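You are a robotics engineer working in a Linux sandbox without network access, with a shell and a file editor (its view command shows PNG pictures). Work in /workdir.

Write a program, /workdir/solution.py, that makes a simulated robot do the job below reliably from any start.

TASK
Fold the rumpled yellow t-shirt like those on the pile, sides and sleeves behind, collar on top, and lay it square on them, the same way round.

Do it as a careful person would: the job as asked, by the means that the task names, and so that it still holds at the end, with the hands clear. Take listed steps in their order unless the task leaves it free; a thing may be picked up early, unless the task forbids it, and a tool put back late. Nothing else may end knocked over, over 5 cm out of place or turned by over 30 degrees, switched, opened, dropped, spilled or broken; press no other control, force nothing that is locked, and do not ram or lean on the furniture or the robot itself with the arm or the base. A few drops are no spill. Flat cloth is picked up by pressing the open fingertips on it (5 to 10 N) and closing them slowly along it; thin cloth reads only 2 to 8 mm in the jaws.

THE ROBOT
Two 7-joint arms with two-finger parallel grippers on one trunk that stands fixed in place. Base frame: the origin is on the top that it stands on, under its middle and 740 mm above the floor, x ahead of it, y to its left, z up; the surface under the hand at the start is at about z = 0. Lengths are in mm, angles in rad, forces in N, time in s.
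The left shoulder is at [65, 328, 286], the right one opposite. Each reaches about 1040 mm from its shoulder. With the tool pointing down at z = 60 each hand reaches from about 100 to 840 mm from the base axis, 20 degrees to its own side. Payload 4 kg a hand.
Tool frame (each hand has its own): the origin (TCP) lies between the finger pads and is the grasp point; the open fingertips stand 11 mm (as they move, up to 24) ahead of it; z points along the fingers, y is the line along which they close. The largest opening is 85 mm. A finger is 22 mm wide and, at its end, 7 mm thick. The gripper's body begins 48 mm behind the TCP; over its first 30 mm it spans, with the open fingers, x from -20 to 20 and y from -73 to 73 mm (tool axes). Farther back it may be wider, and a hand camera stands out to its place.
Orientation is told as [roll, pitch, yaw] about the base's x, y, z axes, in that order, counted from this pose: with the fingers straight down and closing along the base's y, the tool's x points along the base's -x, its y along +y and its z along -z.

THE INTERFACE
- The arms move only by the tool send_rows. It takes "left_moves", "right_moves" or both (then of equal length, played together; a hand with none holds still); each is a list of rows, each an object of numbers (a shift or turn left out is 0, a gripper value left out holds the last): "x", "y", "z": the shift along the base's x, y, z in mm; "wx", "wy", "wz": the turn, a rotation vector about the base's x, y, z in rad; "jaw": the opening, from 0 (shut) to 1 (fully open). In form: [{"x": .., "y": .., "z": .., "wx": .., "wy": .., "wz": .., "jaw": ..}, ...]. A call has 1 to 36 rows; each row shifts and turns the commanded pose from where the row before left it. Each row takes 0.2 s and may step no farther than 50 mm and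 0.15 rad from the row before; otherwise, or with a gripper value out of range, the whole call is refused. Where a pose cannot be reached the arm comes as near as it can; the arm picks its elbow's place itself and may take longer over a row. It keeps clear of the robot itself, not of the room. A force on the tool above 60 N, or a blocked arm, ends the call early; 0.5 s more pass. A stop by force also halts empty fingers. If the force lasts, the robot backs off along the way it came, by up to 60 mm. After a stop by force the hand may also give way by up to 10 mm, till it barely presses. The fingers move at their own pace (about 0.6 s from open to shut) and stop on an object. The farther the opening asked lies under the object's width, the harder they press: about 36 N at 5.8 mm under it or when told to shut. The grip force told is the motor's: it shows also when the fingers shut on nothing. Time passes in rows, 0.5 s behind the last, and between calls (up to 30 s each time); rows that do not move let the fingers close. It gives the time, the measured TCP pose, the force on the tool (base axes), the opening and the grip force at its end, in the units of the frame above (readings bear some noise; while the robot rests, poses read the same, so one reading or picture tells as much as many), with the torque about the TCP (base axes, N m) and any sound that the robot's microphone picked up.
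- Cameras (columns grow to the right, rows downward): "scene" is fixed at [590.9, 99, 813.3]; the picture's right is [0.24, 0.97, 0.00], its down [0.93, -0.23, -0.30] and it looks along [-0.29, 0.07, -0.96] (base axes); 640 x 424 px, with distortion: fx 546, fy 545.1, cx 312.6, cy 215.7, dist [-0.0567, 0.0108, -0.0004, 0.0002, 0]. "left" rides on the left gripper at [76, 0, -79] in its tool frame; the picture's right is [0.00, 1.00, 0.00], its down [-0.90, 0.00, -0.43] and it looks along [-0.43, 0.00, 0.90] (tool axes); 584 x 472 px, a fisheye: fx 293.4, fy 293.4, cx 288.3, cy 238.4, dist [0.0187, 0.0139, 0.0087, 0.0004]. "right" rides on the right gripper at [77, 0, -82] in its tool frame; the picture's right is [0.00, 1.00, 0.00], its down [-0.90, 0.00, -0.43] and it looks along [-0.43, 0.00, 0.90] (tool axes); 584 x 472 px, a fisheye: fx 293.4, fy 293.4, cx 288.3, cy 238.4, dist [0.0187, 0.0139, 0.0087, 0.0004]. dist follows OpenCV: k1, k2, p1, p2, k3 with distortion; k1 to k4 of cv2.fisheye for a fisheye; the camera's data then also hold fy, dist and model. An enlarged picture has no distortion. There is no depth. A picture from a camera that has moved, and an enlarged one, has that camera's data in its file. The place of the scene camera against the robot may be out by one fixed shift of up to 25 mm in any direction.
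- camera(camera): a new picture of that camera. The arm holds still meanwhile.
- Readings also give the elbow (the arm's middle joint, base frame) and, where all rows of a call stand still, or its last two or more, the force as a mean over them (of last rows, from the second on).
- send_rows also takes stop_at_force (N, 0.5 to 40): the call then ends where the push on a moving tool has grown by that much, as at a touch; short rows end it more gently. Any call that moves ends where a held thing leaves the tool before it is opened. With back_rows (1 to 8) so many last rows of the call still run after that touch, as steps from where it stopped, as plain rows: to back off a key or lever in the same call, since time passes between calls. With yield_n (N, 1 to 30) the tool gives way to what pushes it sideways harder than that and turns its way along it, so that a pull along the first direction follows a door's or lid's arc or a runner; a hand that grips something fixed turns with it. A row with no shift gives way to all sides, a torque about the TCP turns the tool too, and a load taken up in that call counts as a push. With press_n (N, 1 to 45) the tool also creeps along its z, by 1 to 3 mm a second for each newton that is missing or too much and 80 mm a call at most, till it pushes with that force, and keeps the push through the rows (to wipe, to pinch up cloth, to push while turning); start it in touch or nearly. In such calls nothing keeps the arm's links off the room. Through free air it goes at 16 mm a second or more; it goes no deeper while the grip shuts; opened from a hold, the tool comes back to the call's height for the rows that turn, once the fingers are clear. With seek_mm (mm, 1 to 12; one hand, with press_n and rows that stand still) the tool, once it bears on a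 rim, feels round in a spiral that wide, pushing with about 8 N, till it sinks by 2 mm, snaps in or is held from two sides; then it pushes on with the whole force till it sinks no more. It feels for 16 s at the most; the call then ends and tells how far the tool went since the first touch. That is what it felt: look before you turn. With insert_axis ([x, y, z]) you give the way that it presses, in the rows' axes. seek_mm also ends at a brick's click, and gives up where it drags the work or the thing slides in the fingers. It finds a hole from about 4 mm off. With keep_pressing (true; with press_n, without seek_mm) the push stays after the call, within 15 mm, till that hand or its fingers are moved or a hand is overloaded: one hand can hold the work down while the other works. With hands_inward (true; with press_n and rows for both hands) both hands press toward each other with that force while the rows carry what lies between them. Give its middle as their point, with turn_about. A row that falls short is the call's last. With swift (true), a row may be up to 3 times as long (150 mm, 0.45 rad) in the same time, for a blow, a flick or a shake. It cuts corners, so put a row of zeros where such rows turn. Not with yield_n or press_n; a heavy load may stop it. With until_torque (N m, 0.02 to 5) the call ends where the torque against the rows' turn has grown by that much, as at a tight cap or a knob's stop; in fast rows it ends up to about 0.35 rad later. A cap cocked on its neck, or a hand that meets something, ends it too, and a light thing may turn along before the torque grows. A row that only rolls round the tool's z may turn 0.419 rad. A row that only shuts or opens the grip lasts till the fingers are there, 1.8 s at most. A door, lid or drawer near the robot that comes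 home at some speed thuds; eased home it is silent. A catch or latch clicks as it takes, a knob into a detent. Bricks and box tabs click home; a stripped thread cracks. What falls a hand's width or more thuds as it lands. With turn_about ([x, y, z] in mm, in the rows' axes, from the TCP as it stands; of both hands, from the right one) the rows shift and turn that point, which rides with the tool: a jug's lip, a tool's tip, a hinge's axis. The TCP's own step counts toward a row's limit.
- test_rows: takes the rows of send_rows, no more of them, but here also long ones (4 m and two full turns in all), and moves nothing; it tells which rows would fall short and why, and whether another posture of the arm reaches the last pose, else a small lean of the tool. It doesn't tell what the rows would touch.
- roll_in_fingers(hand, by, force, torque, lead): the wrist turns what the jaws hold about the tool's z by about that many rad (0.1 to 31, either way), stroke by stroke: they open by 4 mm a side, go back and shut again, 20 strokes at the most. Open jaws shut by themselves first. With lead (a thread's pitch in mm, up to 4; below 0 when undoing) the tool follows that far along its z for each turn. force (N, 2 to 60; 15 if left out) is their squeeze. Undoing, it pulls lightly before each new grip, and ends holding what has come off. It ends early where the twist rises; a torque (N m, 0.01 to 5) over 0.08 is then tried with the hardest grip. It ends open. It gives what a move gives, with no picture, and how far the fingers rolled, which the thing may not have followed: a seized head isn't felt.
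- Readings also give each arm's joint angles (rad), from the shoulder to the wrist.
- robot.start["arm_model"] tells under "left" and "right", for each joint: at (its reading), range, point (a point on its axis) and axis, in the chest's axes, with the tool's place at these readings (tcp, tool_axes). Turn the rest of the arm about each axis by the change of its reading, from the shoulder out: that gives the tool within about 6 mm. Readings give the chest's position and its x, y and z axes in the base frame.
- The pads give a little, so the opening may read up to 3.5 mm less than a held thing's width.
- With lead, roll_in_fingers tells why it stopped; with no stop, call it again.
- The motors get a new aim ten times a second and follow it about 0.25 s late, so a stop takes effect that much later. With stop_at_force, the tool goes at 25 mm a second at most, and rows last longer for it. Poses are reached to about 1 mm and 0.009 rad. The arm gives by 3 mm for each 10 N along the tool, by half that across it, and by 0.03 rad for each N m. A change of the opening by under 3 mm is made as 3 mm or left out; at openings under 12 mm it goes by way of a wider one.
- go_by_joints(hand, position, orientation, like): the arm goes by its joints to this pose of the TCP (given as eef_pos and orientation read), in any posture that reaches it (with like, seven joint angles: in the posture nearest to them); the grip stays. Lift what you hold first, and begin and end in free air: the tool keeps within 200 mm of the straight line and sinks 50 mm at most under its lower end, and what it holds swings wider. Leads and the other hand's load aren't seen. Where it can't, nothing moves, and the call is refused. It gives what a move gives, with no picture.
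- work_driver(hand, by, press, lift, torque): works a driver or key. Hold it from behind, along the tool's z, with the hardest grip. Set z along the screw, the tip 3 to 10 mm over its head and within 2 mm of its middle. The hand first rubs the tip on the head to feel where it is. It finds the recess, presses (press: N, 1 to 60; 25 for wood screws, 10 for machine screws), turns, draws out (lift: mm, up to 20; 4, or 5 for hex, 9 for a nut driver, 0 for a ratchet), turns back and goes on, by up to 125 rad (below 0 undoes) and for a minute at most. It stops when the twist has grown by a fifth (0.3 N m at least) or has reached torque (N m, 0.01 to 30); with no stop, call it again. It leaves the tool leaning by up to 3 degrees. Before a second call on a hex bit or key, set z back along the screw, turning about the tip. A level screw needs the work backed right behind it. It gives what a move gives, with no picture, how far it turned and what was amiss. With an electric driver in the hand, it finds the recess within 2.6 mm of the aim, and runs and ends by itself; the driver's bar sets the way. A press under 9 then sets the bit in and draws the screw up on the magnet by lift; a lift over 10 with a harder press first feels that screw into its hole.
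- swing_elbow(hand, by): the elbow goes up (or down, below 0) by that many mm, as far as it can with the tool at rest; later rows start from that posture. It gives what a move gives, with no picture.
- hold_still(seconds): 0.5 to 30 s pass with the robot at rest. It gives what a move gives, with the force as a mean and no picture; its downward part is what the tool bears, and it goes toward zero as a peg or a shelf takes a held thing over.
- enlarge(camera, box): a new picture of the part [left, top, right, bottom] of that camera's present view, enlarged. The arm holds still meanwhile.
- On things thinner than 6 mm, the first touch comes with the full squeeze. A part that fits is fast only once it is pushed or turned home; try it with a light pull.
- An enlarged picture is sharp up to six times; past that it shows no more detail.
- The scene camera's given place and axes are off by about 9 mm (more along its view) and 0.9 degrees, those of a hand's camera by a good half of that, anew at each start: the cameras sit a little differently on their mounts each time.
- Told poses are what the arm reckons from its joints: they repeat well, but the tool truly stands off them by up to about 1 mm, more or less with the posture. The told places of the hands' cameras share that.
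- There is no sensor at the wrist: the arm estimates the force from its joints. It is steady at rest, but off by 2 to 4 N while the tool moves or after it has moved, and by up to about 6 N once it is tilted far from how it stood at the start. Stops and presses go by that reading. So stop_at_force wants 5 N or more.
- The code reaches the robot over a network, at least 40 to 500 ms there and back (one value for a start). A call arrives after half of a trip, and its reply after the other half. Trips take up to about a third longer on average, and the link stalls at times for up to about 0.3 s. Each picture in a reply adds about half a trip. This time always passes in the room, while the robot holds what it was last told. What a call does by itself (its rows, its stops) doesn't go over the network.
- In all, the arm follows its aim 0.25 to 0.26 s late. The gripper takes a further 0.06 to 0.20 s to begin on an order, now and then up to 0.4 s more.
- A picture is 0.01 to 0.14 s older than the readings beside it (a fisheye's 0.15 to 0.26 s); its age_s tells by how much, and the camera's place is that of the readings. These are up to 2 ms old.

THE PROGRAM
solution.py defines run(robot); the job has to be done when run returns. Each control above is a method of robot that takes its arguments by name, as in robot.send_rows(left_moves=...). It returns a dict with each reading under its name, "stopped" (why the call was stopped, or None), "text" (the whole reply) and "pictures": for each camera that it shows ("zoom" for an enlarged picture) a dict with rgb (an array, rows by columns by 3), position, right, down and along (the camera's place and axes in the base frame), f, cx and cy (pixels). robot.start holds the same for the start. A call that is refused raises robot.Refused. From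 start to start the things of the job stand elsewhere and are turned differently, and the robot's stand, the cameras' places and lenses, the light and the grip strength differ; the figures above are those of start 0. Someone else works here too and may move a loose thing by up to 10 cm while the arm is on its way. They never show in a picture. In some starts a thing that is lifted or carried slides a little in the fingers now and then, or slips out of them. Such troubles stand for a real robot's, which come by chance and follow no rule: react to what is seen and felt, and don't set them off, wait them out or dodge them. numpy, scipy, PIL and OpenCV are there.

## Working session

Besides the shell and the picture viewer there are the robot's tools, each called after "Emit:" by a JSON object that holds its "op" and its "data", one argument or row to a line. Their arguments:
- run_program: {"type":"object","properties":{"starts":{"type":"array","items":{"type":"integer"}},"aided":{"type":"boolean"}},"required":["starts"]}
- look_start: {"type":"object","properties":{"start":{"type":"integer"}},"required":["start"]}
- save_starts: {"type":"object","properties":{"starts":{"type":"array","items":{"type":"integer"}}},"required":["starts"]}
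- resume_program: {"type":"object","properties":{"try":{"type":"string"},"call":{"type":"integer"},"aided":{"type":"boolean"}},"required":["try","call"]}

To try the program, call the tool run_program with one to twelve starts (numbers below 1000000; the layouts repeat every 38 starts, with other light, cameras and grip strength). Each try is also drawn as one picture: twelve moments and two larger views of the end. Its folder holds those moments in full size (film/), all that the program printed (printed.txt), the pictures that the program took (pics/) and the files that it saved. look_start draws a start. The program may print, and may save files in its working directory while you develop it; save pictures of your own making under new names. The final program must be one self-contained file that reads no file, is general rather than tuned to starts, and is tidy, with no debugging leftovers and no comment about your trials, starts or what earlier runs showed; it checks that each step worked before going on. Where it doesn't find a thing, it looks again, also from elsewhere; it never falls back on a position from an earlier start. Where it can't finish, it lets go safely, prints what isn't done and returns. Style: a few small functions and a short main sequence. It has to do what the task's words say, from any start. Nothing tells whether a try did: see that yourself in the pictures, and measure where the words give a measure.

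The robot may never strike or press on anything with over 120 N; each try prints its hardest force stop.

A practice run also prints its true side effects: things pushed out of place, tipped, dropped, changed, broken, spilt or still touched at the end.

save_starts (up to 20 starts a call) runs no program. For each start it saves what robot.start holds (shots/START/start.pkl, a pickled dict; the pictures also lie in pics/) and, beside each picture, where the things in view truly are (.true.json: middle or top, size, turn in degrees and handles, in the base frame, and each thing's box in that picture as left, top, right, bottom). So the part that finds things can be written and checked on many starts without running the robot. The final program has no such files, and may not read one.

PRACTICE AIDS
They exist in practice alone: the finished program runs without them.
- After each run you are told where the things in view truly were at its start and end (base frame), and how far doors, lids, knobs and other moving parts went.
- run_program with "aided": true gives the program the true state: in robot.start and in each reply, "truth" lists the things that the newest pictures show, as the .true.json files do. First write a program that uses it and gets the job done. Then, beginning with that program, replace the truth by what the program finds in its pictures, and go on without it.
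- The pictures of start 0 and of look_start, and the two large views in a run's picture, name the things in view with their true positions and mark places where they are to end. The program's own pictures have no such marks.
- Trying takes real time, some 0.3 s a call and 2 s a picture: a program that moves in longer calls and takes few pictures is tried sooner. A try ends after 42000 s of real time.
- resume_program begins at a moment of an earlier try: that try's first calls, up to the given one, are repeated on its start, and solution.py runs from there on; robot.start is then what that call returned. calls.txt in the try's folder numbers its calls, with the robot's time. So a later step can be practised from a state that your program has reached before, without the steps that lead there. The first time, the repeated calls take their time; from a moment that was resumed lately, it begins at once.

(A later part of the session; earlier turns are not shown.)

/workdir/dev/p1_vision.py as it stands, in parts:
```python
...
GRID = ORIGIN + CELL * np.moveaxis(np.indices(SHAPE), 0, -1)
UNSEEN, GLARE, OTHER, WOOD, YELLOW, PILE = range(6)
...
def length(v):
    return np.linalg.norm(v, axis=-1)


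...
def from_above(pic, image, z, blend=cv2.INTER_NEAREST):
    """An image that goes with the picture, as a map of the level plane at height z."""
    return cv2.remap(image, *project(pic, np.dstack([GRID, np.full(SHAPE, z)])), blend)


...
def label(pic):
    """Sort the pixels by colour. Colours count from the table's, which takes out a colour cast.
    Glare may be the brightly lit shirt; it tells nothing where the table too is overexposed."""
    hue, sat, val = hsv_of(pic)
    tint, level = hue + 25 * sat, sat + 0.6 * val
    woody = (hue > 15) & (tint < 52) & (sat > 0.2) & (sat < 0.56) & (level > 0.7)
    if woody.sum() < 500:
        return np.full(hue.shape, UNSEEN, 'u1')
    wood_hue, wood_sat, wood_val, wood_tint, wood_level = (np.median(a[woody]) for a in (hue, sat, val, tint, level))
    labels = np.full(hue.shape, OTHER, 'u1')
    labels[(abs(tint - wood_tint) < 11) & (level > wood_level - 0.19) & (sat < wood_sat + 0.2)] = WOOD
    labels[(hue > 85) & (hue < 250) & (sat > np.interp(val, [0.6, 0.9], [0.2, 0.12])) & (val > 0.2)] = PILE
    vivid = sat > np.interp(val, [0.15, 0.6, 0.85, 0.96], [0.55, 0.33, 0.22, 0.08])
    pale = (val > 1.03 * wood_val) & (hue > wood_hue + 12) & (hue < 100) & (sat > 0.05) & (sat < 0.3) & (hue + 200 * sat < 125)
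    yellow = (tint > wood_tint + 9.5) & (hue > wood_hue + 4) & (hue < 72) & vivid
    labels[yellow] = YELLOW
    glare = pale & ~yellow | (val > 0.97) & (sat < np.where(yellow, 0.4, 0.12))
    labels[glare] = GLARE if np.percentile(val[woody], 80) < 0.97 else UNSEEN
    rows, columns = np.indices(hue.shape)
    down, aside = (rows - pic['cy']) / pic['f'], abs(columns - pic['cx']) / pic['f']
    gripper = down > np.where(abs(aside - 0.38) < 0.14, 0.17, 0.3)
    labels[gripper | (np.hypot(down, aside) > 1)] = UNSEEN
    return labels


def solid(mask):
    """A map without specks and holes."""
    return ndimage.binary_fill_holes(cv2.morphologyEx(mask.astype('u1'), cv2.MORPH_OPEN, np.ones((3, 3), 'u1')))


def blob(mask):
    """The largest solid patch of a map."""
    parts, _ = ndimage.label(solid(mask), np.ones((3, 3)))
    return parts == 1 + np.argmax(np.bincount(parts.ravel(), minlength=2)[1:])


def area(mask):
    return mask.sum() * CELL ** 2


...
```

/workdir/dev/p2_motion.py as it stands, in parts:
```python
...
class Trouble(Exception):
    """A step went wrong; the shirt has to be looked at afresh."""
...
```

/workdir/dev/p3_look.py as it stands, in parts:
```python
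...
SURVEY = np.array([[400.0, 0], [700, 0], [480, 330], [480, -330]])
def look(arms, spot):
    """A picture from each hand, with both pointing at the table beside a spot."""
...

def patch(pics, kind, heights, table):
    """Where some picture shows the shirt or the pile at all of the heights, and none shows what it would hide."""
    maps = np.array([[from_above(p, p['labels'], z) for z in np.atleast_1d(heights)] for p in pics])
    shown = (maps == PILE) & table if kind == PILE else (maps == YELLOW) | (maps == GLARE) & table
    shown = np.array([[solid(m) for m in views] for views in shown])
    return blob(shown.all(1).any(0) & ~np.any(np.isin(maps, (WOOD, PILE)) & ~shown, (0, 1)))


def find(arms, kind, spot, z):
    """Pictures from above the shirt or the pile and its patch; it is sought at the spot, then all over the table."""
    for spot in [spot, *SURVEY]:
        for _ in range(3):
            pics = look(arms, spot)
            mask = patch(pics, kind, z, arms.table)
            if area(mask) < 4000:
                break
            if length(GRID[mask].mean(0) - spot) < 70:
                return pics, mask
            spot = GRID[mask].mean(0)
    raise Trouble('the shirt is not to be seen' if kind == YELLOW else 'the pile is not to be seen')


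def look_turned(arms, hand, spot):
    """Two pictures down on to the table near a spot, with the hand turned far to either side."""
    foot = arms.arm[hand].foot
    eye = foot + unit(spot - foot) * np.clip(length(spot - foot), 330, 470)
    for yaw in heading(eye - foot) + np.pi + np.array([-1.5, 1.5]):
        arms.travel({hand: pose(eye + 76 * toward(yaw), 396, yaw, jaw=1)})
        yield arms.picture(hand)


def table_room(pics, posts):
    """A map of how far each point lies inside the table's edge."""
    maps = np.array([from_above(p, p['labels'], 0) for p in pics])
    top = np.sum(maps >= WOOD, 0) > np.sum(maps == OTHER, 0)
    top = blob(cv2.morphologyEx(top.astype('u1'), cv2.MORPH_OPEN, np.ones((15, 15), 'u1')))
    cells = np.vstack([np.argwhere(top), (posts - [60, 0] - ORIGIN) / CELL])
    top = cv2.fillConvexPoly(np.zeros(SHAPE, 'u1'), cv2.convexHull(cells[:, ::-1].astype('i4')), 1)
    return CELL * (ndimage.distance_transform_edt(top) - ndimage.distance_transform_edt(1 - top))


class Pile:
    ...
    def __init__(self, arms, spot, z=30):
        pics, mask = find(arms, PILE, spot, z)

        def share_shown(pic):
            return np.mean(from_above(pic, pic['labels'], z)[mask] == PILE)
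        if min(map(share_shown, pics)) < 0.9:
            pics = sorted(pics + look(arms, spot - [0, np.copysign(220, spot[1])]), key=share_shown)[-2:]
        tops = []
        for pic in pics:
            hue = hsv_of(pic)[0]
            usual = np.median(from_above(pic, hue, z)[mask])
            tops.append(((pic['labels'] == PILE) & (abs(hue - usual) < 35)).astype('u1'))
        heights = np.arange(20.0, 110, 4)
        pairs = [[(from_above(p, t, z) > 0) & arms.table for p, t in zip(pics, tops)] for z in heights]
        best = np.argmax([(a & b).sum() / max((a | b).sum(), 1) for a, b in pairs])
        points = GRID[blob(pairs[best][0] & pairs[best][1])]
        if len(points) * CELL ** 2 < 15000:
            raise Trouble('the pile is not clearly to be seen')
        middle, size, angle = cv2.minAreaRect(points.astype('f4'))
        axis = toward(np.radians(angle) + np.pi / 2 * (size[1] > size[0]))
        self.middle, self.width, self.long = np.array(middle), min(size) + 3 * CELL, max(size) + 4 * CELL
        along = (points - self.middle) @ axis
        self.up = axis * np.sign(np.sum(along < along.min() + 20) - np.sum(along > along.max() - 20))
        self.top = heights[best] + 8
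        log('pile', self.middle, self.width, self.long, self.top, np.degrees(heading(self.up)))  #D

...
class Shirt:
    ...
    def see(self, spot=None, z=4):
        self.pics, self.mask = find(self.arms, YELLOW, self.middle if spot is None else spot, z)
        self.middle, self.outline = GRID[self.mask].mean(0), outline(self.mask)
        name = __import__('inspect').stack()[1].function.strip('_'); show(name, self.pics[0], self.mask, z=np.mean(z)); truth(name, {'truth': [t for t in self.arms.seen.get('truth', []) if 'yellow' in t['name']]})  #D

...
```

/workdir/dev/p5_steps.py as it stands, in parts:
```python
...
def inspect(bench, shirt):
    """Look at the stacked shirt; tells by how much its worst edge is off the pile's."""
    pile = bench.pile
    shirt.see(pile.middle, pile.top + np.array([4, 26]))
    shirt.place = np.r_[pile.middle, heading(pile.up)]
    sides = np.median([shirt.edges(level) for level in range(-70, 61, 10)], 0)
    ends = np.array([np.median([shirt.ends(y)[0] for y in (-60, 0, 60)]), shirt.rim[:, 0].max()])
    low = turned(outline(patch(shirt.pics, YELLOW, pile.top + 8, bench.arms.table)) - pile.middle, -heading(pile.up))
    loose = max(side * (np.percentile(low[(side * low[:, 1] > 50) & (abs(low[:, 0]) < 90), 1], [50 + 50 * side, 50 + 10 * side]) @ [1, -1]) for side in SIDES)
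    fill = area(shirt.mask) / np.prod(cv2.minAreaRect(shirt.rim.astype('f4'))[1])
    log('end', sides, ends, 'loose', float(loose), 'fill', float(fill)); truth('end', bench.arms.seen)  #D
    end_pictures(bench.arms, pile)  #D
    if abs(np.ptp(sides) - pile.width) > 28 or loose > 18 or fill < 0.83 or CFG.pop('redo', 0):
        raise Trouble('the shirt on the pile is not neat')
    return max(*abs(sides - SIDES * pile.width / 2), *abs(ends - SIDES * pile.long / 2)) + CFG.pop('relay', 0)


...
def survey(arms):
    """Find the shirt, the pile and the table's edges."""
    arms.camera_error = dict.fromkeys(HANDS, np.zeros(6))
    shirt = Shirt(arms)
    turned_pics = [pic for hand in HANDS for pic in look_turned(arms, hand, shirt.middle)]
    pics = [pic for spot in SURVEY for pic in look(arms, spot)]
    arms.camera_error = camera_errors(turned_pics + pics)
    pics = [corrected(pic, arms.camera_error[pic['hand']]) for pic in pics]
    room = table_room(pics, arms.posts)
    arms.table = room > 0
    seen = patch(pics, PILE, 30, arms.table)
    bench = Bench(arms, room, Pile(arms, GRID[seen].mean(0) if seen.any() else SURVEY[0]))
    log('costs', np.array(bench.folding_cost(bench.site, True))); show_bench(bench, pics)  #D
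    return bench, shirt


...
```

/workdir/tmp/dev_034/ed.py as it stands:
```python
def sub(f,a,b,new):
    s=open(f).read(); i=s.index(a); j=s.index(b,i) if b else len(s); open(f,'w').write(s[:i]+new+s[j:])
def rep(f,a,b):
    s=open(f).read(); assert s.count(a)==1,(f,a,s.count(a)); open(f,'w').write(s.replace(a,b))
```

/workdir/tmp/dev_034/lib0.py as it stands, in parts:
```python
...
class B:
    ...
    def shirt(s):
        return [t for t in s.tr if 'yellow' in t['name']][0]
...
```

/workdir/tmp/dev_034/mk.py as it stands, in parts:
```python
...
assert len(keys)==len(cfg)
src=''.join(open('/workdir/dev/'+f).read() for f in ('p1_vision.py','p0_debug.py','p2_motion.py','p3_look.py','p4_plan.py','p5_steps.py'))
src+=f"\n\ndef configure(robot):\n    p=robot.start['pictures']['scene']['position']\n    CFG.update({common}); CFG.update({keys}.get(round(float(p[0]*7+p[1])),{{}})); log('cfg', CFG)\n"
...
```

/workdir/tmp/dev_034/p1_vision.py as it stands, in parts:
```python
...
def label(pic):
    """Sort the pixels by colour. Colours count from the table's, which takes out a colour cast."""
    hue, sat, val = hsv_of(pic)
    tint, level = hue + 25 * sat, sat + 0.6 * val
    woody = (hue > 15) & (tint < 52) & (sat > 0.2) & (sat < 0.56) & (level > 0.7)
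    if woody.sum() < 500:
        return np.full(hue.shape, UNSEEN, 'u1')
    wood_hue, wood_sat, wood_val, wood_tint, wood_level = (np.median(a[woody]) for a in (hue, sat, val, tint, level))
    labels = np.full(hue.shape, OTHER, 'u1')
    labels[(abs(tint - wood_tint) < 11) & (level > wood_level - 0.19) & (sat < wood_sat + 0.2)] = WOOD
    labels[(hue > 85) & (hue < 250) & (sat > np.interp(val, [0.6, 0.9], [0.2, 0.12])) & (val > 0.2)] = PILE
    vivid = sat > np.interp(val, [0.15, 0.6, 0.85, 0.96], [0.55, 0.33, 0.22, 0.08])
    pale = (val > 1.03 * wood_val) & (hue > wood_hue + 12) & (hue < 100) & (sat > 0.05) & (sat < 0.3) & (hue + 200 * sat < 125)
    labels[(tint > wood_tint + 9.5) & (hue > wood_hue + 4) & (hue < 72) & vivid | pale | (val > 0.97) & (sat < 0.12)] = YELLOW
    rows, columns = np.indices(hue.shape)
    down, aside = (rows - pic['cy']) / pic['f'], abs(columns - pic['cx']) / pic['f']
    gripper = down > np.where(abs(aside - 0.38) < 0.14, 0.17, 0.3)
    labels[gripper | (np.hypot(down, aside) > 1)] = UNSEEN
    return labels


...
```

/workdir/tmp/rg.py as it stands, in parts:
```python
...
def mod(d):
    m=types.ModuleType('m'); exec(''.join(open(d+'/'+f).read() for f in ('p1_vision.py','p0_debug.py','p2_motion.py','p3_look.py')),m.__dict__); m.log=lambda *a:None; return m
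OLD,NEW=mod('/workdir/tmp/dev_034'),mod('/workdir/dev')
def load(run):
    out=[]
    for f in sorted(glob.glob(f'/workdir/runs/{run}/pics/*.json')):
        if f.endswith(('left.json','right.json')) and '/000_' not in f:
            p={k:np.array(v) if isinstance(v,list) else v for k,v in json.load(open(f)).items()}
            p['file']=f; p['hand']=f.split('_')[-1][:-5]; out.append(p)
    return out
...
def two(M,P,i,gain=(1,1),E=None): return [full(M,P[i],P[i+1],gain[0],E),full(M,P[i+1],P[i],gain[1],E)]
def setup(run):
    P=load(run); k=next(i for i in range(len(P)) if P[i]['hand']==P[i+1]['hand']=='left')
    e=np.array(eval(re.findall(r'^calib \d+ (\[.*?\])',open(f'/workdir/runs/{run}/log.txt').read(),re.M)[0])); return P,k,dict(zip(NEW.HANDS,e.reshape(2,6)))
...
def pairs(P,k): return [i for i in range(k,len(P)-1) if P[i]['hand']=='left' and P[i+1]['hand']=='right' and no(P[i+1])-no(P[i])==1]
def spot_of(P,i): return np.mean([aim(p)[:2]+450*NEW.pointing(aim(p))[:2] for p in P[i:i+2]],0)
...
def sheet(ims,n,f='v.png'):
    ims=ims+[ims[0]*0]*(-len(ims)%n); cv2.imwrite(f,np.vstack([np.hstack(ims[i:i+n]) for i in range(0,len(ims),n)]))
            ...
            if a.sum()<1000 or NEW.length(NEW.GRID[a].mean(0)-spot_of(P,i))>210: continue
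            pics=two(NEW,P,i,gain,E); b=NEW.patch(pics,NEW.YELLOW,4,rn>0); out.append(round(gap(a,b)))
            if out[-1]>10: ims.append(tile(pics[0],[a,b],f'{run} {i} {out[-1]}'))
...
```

View /workdir/tmp/v.png

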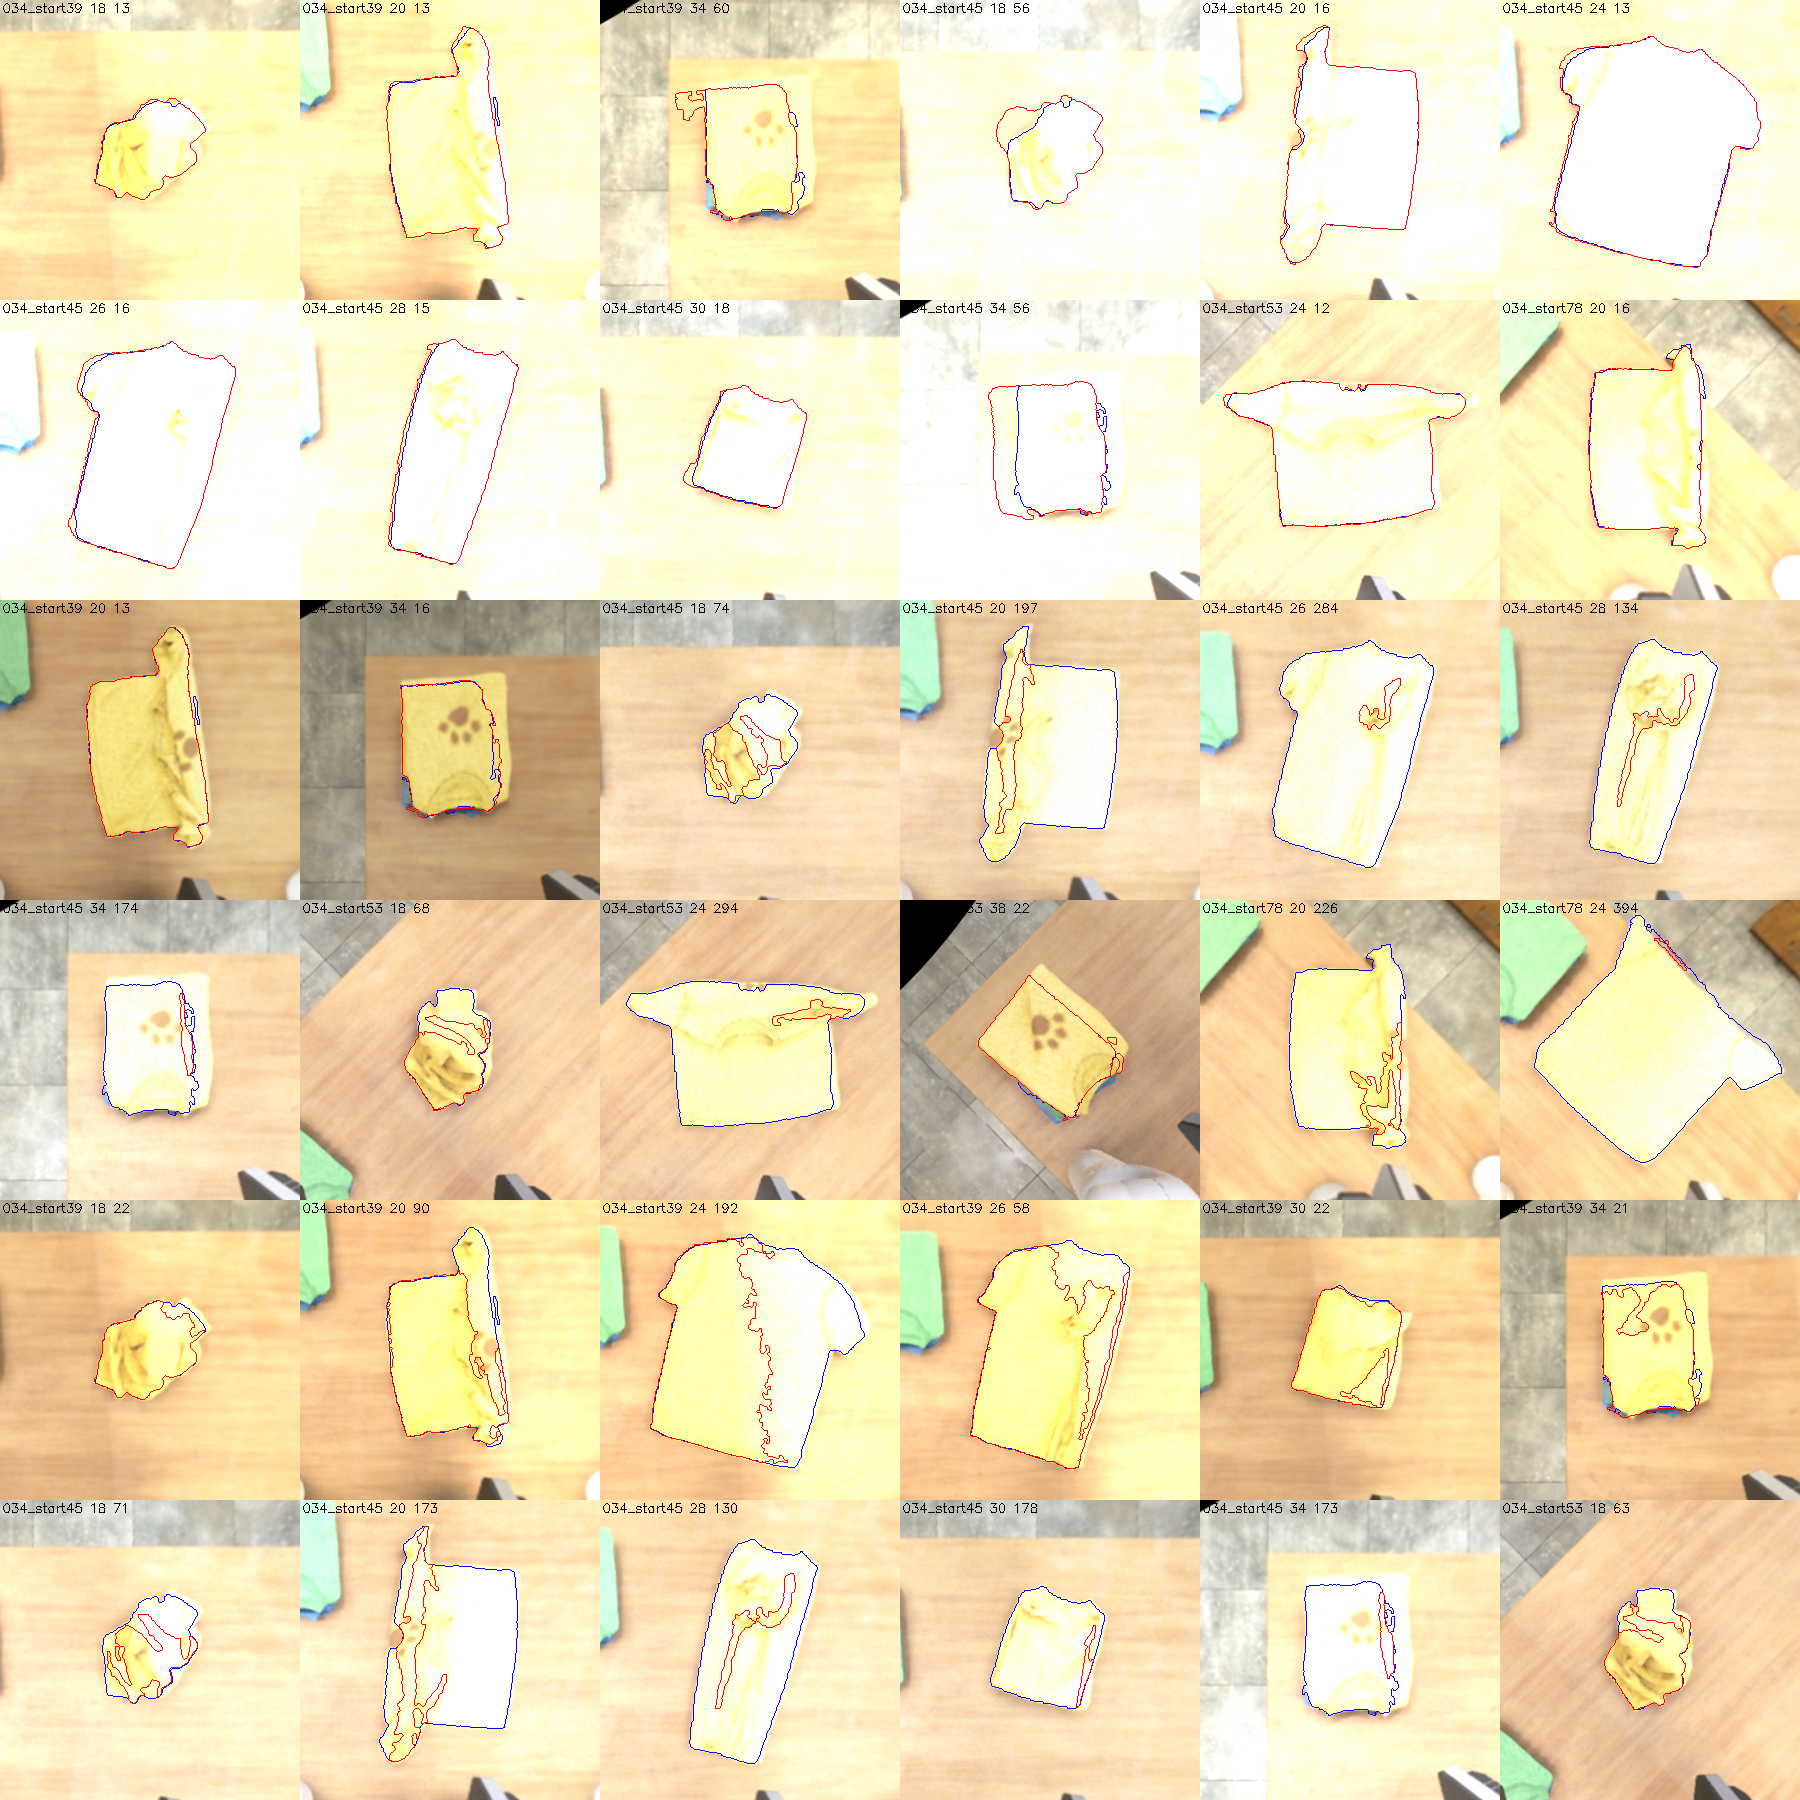

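```bash
cd /workdir/dev; cat > /tmp/e.py <<'EOF'
from ed import *
f='p1_vision.py'
rep(f,'''which takes out a colour cast.
    Glare may be the brightly lit shirt; it tells nothing where the table too is overexposed."""''','''which takes out a colour cast."""''')
sub(f,"    glare = pale","    rows, columns","    labels[pale & ~yellow | (val > 0.97) & (sat < np.where(yellow, 0.4, 0.12))] = GLARE\n")
f='p3_look.py'
sub(f,"def patch(","def find(",'''def patch(pics, kind, heights, table):
    """Where some picture shows the shirt or the pile at all of the heights, and none shows what it would hide.
    Glare on the table counts as the shirt where the pictures agree on it."""
    maps = np.array([[from_above(p, p['labels'], z) for z in np.atleast_1d(heights)] for p in pics])
    shown = (maps == PILE) & table if kind == PILE else (maps == YELLOW) | np.isin(maps, (GLARE, YELLOW)).all(0) & table
    shown = np.array([[solid(m) for m in views] for views in shown])
    return blob(shown.all(1).any(0) & ~np.any(np.isin(maps, (WOOD, PILE)) & ~shown, (0, 1)))


''')
EOF
python3 - < /tmp/e.py; cd ../tmp; python3 rg.py "(0,0)" 034_start{45,78,53,132}; python3 rg.py "(300,0)" 034_start{39,45,53,78,119,89}; cp v.png v1.png; python3 rg.py "(0,265)" 034_start{39,45,53,78,119,89}; cp v.png v2.png;  python3 rg.py "(245,245)" 034_start{39,45,53,78,119,89}; python3 -c "
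import cv2,numpy as np
cv2.imwrite('v.png',np.vstack([cv2.imread(f)[:900] for f in ('v2.png','v.png')]))"
```

```text
034_start45 [1 1] table 0 [0, 2, 0, 0, 0, 0, 20]
034_start78 [1 1] table 0 [10, 4, 8, 10, 4, 15]
034_start53 [1 1] table 0 [0, 0, 0, 0, 0, 0, 0, 0, 3]
034_start132 [1 1] table 0 [10, 0, 34, 7, 2, 0, 0, 20]
034_start39 [1.57 1.  ] table 86 [13, 13, 10, 8, 6, 2, 60]
034_start45 [1.35 1.  ] table 68 [56, 16, 13, 16, 15, 18, 56]
034_start53 [1.24 1.  ] table 6 [3, 7, 4, 12, 2, 4, 4, 2, 4]
034_start78 [1.18 1.  ] table 216 [17, 15, 14, 10, 15, 16]
034_start119 [1.79 1.  ] table 6 [4, 16, 7, 6, 18, 16, 6, 26]
034_start89 [1.49 1.  ] table 6 [4, 4, 12, 6, 8, 8, 6, 46, 36]
034_start39 [1.   1.37] table 2 [2, 15, 4, 3, 2, 2, 16]
034_start45 [1.   1.29] table 2 [21, 14, 4, 6, 6, 4, 18]
034_start53 [1.   1.32] table 2 [3, 4, 4, 4, 4, 2, 4, 2, 22]
034_start78 [1.   1.59] table 2 [25, 24, 33, 37, 6, 18]
034_start119 [1.   1.47] table 2 [20, 27, 24, 14, 13, 4, 6, 19]
034_start89 [1.   1.26] table 2 [10, 2, 4, 3, 2, 2, 2, 16, 2]
034_start39 [1.28 1.27] table 2 [4, 13, 4, 4, 4, 3, 19]
034_start45 [1.1  1.19] table 2 [4, 14, 4, 4, 6, 4, 58]
034_start53 [1.01 1.23] table 2 [2, 3, 4, 4, 4, 2, 4, 2, 22]
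034_start78 [1.   1.47] table 3 [10, 24, 32, 37, 6, 18]
034_start119 [1.46 1.36] table 3 [2, 48, 23, 26, 28, 21, 27, 21]
034_start89 [1.22 1.16] table 2 [10, 2, 4, 3, 4, 4, 2, 15, 3]
```

View /workdir/tmp/v.png

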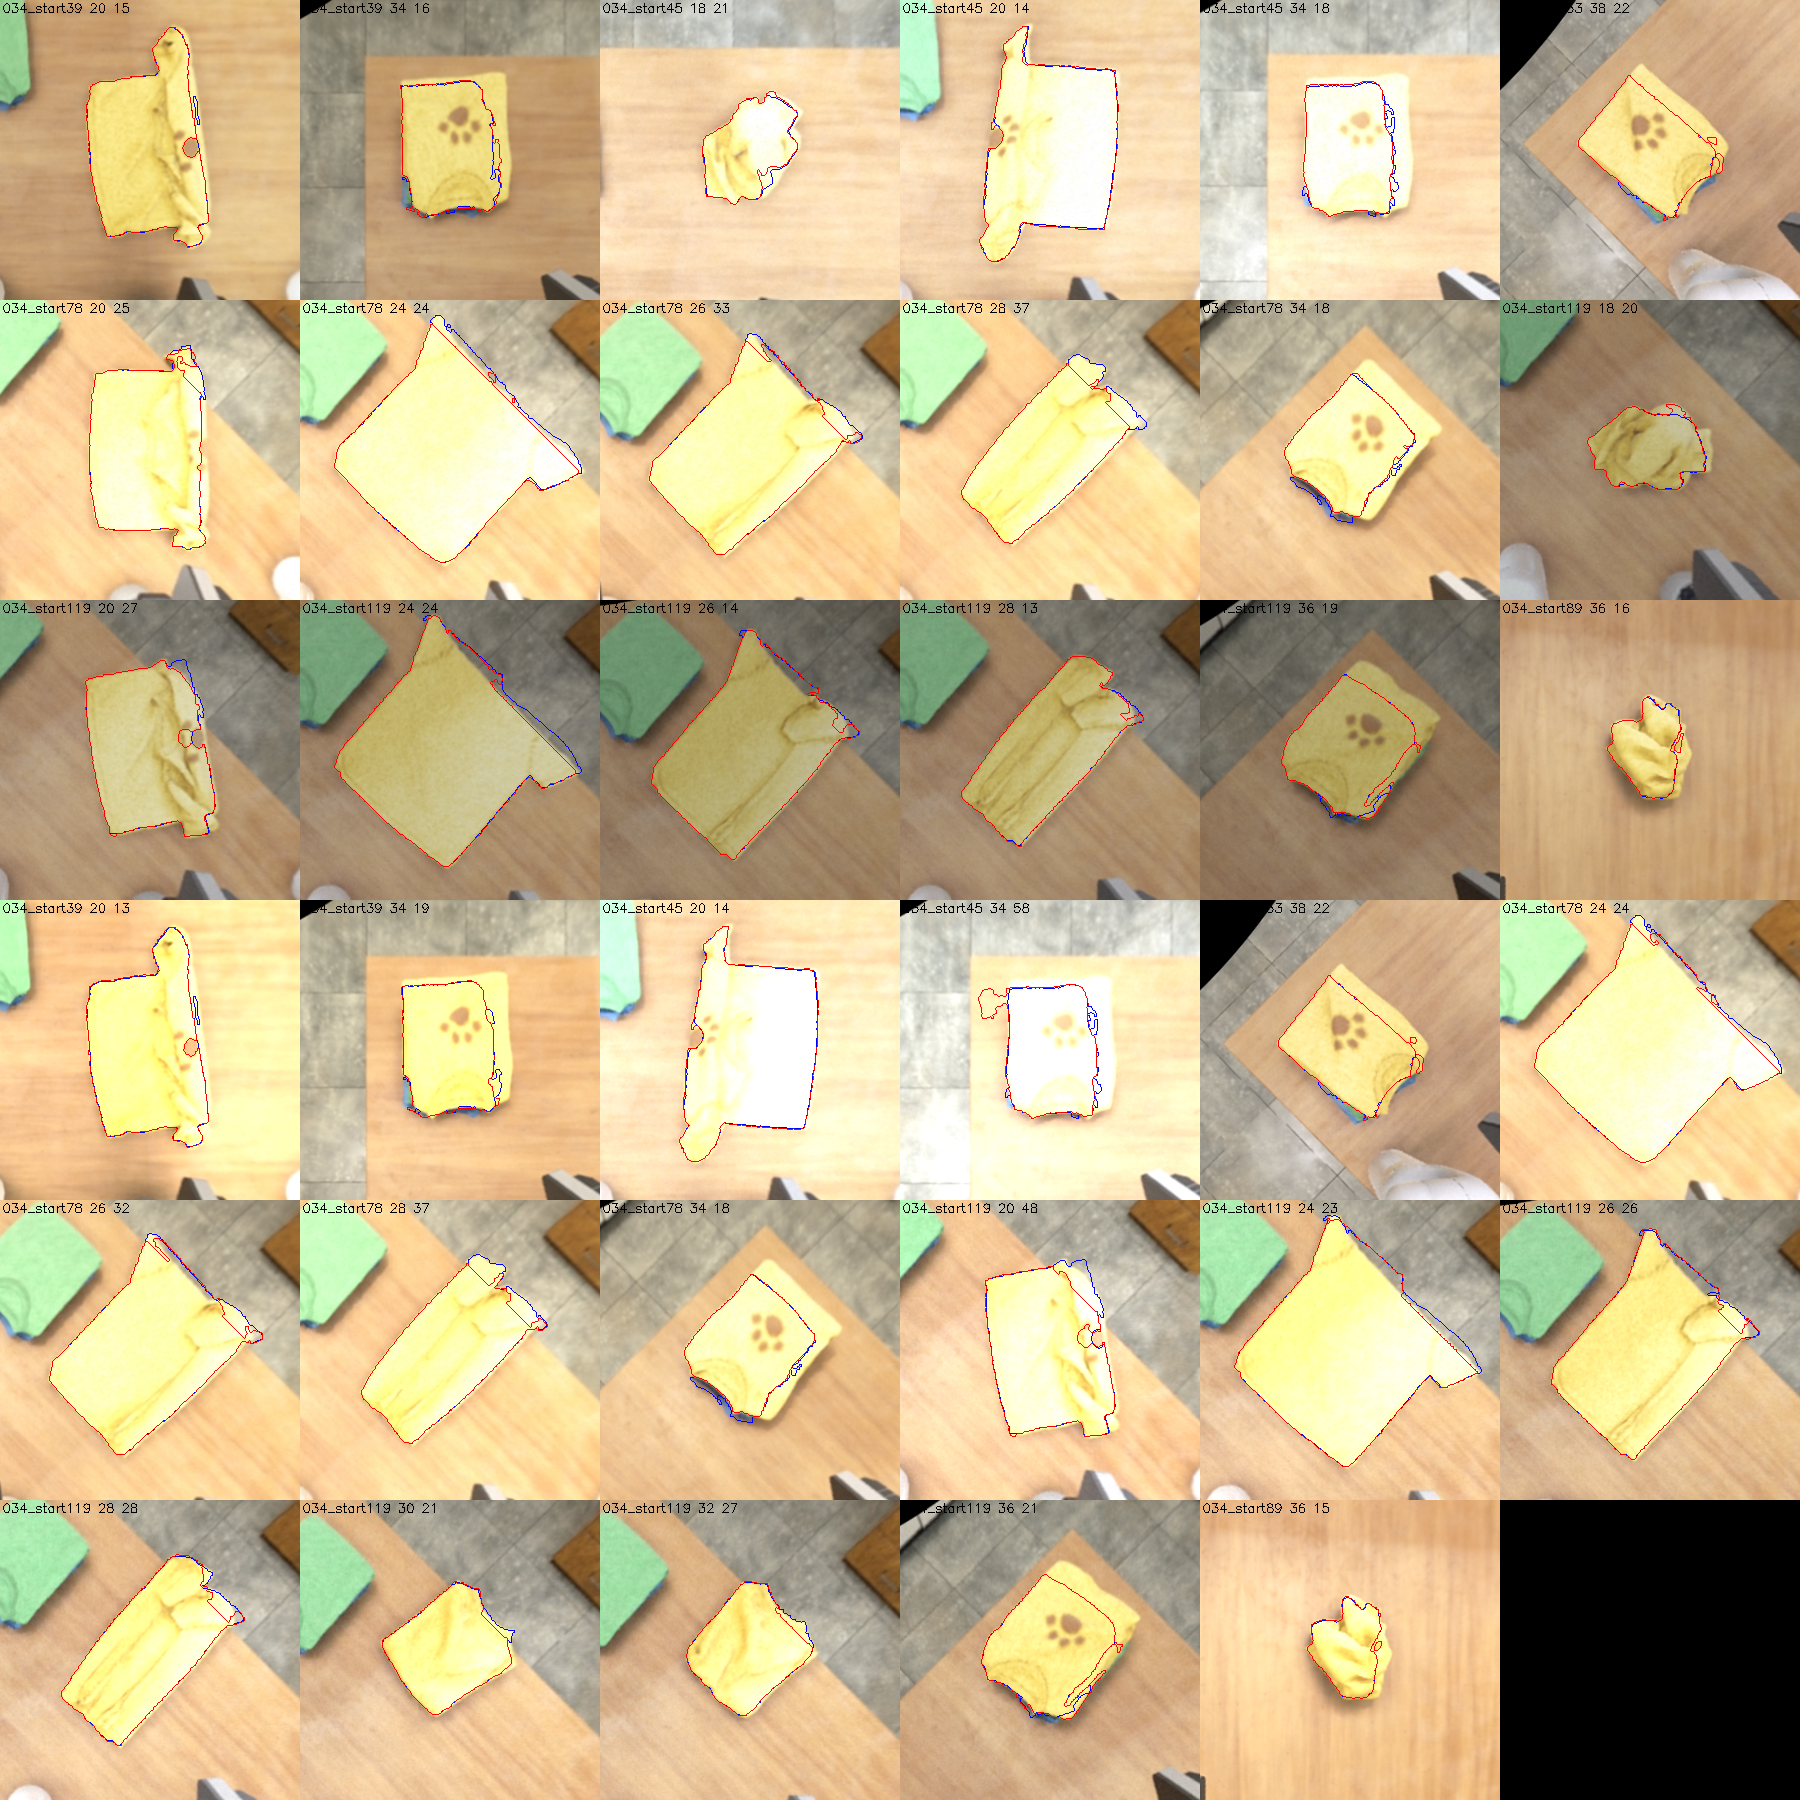

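```bash
cd /workdir/dev; cat > /tmp/e.py <<'EOF'
from ed import *
f='p3_look.py'
sub(f,"def patch(","def look_turned(",'''def label_maps(pics, heights):
    return np.array([[from_above(pic, pic['labels'], z) for pic in pics] for z in np.atleast_1d(heights)])


def shirt_patch(pics, heights, table):
    """Where some picture shows the shirt at all of the heights, and none shows the table or the pile.
    Glare on the table counts as the shirt where the pictures agree on it."""
    maps = label_maps(pics, heights)
    bright = np.array([[solid(np.isin(view, (GLARE, YELLOW))) for view in views] for views in maps])
    shown = (maps == YELLOW).all(0).any(0) | bright.all((0, 1)) & table
    return blob(shown & ~np.any((maps >= WOOD) & ~bright, (0, 1)))


def pile_patch(pics, z, table):
    maps = label_maps(pics, z)[0]
    return blob((maps == PILE).any(0) & (maps != WOOD).all(0) & table)


def find(arms, thing, spot, z):
    """Pictures from above the shirt or the pile and its patch; it is sought at the spot, then all over the table."""
    for spot in [spot, *SURVEY]:
        for _ in range(3):
            pics = look(arms, spot)
            mask = (shirt_patch if thing == 'shirt' else pile_patch)(pics, z, arms.table)
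            if area(mask) < 4000:
                break
            if length(GRID[mask].mean(0) - spot) < 70:
                return pics, mask
            spot = GRID[mask].mean(0)
    raise Trouble(f'the {thing} is not to be seen')


''')
rep(f,"    maps = np.array([from_above(p, p['labels'], 0) for p in pics])\n","    maps = label_maps(pics, 0)[0]\n")
rep(f,"find(arms, PILE, spot, z)","find(arms, 'pile', spot, z)")
rep(f,"find(self.arms, YELLOW, self","find(self.arms, 'shirt', self")
f='p5_steps.py'
rep(f,"patch(shirt.pics, YELLOW, pile.top + 8,","shirt_patch(shirt.pics, pile.top + 8,")
rep(f,"patch(pics, PILE, 30, arms.table)","pile_patch(pics, 30, arms.table)")
EOF
python3 - < /tmp/e.py; cd ../tmp; sed -i 's/NEW.patch(pics,NEW.YELLOW,4/NEW.shirt_patch(pics,4/' rg.py; python3 rg.py "(0,0)" 034_start{45,78,53,132}; cat > rg2.py <<'EOF'
from rg import *
COL=np.array([(0,0,0),(255,255,255),(120,120,120),(60,100,170),(0,255,255),(0,200,0)],'u1'); ims=[]
for run,g in (('034_start39',(1.57,1)),('034_start45',(1.35,1)),('034_start78',(1.18,1)),('034_start231',(1,1))):
    P,k,E=setup(run); pics=[p for i in range(k+4,k+12,2) for p in two(NEW,P,i,g,E)]; r=NEW.table_room(pics,POSTS); maps=NEW.label_maps(pics,0)[0]
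    a=np.dstack([(maps==2).sum(0)*50,(maps==1).sum(0)*50,(maps>=3).sum(0)*50]).clip(0,255).astype('u1'); a[abs(r)<4]=255; ims.append(cv2.resize(a[::-1,::-1],(420,390)))
    for j in (0,4): ims.append(cv2.resize(COL[pics[j]['labels']],(420,390)))
    ims.append(cv2.resize(pics[4]['rgb'][...,::-1],(420,390)))
sheet(ims,4)
for run in ('034_start55','034_start231'):
    P=load(run)
    for i in pairs(P,0)[:20]:
        pics=two(NEW,P,i); m=NEW.shirt_patch(pics,4,False); q=NEW.pile_patch(pics,30,r>0 if '231' in run else True)
        print(run,i,spot_of(P,i).round(),NEW.area(m),NEW.GRID[m].mean(0).round() if m.any() else '', 'pile',NEW.area(q),[np.mean(NEW.from_above(p,p['labels'],30)[q]==5).round(2) for p in pics] if q.any() else '')
EOF
python3 rg2.py
```

```text
034_start45 [1 1] table 0 [0, 2, 0, 0, 0, 0, 20]
034_start78 [1 1] table 0 [10, 4, 8, 10, 4, 15]
034_start53 [1 1] table 0 [0, 0, 0, 0, 0, 0, 0, 0, 0]
034_start132 [1 1] table 0 [10, 0, 34, 7, 0, 0, 0, 20]
034_start55 0 [401.  -2.] 29312.0 [461. -48.] pile 36528.0 [np.float64(0.96), np.float64(0.93)]
034_start55 2 [464. -48.] 28828.0 [461. -47.] pile 36360.0 [np.float64(0.94), np.float64(0.93)]
034_start55 4 [ 280. -359.] 27508.0 [466. -41.] pile 17700.0 [np.float64(0.83), np.float64(0.47)]
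034_start55 6 [401.  -0.] 29184.0 [461. -48.] pile 36012.0 [np.float64(0.96), np.float64(0.93)]
034_start55 8 [462. -49.] 28856.0 [461. -47.] pile 35620.0 [np.float64(0.95), np.float64(0.94)]
034_start55 12 [701.  -1.] 27616.0 [457. -53.] pile 37684.0 [np.float64(0.67), np.float64(0.95)]
034_start55 14 [457. -55.] 28808.0 [461. -47.] pile 36068.0 [np.float64(0.94), np.float64(0.93)]
034_start55 16 [ 280. -359.] 27520.0 [465. -42.] pile 18124.0 [np.float64(0.83), np.float64(0.49)]
034_start55 18 [481. 329.] 27792.0 [462. -51.] pile 36520.0 [np.float64(0.98), np.float64(0.95)]
034_start55 20 [461. -57.] 28856.0 [461. -47.] pile 36128.0 [np.float64(0.93), np.float64(0.93)]
034_start55 22 [ 279. -358.] 27376.0 [466. -41.] pile 18352.0 [np.float64(0.83), np.float64(0.5)]
034_start55 24 [ 480. -331.] 28272.0 [463. -42.] pile 30872.0 [np.float64(0.36), np.float64(0.94)]
034_start55 26 [465. -41.] 28800.0 [461. -47.] pile 35780.0 [np.float64(0.95), np.float64(0.93)]
034_start55 28 [ 281. -360.] 27596.0 [466. -42.] pile 17620.0 [np.float64(0.86), np.float64(0.4)]
034_start55 30 [401.  -1.] 29284.0 [461. -48.] pile 35788.0 [np.float64(0.96), np.float64(0.93)]
034_start55 32 [463. -49.] 28656.0 [461. -46.] pile 36192.0 [np.float64(0.94), np.float64(0.93)]
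034_start55 34 [ 279. -358.] 27520.0 [465. -42.] pile 17760.0 [np.float64(0.82), np.float64(0.54)]
034_start55 36 [400.  -2.] 29236.0 [461. -47.] pile 36048.0 [np.float64(0.96), np.float64(0.93)]
034_start55 38 [463. -48.] 28808.0 [461. -47.] pile 35468.0 [np.float64(0.95), np.float64(0.93)]
034_start55 40 [ 281. -358.] 27524.0 [465. -42.] pile 18264.0 [np.float64(0.84), np.float64(0.5)]
034_start231 0 [402.  -3.] 27940.0 [551. -79.] pile 37180.0 [np.float64(0.29), np.float64(0.98)]
034_start231 2 [552. -81.] 31136.0 [550. -63.] pile 39652.0 [np.float64(0.28), np.float64(0.99)]
034_start231 4 [ 393. -333.] 25588.0 [546. -67.] pile 31120.0 [np.float64(0.95), np.float64(0.44)]
034_start231 6 [400.  -4.] 34200.0 [556. -68.] pile 36916.0 [np.float64(0.21), np.float64(0.98)]
034_start231 8 [ 412. -332.] 25436.0 [547. -70.] pile 33908.0 [np.float64(0.96), np.float64(0.6)]
034_start231 10 [544. -83.] 29768.0 [552. -59.] pile 39612.0 [np.float64(0.33), np.float64(0.99)]
034_start231 12 [702.  -0.] 27456.0 [540. -61.] pile 38308.0 [np.float64(0.27), np.float64(0.99)]
034_start231 14 [ 502. -332.] 25004.0 [544. -67.] pile 40924.0 [np.float64(0.95), np.float64(0.96)]
034_start231 16 [ 278. -361.] 25688.0 [549. -71.] pile 4680.0 [np.float64(1.0), np.float64(0.0)]
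034_start231 18 [480. 330.] 30828.0 [543. -72.] pile 38996.0 [np.float64(0.27), np.float64(1.0)]
034_start231 20 [ 515. -178.] 26248.0 [544. -60.] pile 39896.0 [np.float64(0.6), np.float64(0.99)]
034_start231 22 [ 386. -335.] 5160.0 [510. -86.] pile 27580.0 [np.float64(1.0), np.float64(0.0)]
034_start231 24 [ 479. -334.] 28056.0 [545. -75.] pile 39668.0 [np.float64(0.97), np.float64(0.86)]
034_start231 28 [546. -82.] 27128.0 [544. -77.] pile 40280.0 [np.float64(0.94), np.float64(0.97)]
034_start231 30 [402.  -2.] 33504.0 [563. -57.] pile 36536.0 [np.float64(0.17), np.float64(0.98)]
034_start231 32 [ 408. -334.] 31624.0 [550. -71.] pile 26856.0 [np.float64(0.72), np.float64(0.65)]
034_start231 34 [ 382. -334.] 26412.0 [548. -66.] pile 29008.0 [np.float64(0.92), np.float64(0.37)]
034_start231 40 [401.  -0.] 27280.0 [547. -62.] pile 36728.0 [np.float64(0.16), np.float64(0.98)]
034_start231 42 [701.  -3.] 27472.0 [540. -62.] pile 38568.0 [np.float64(0.3), np.float64(0.99)]
034_start231 44 [480. 330.] 32848.0 [542. -78.] pile 38376.0 [np.float64(0.11), np.float64(1.0)]
```

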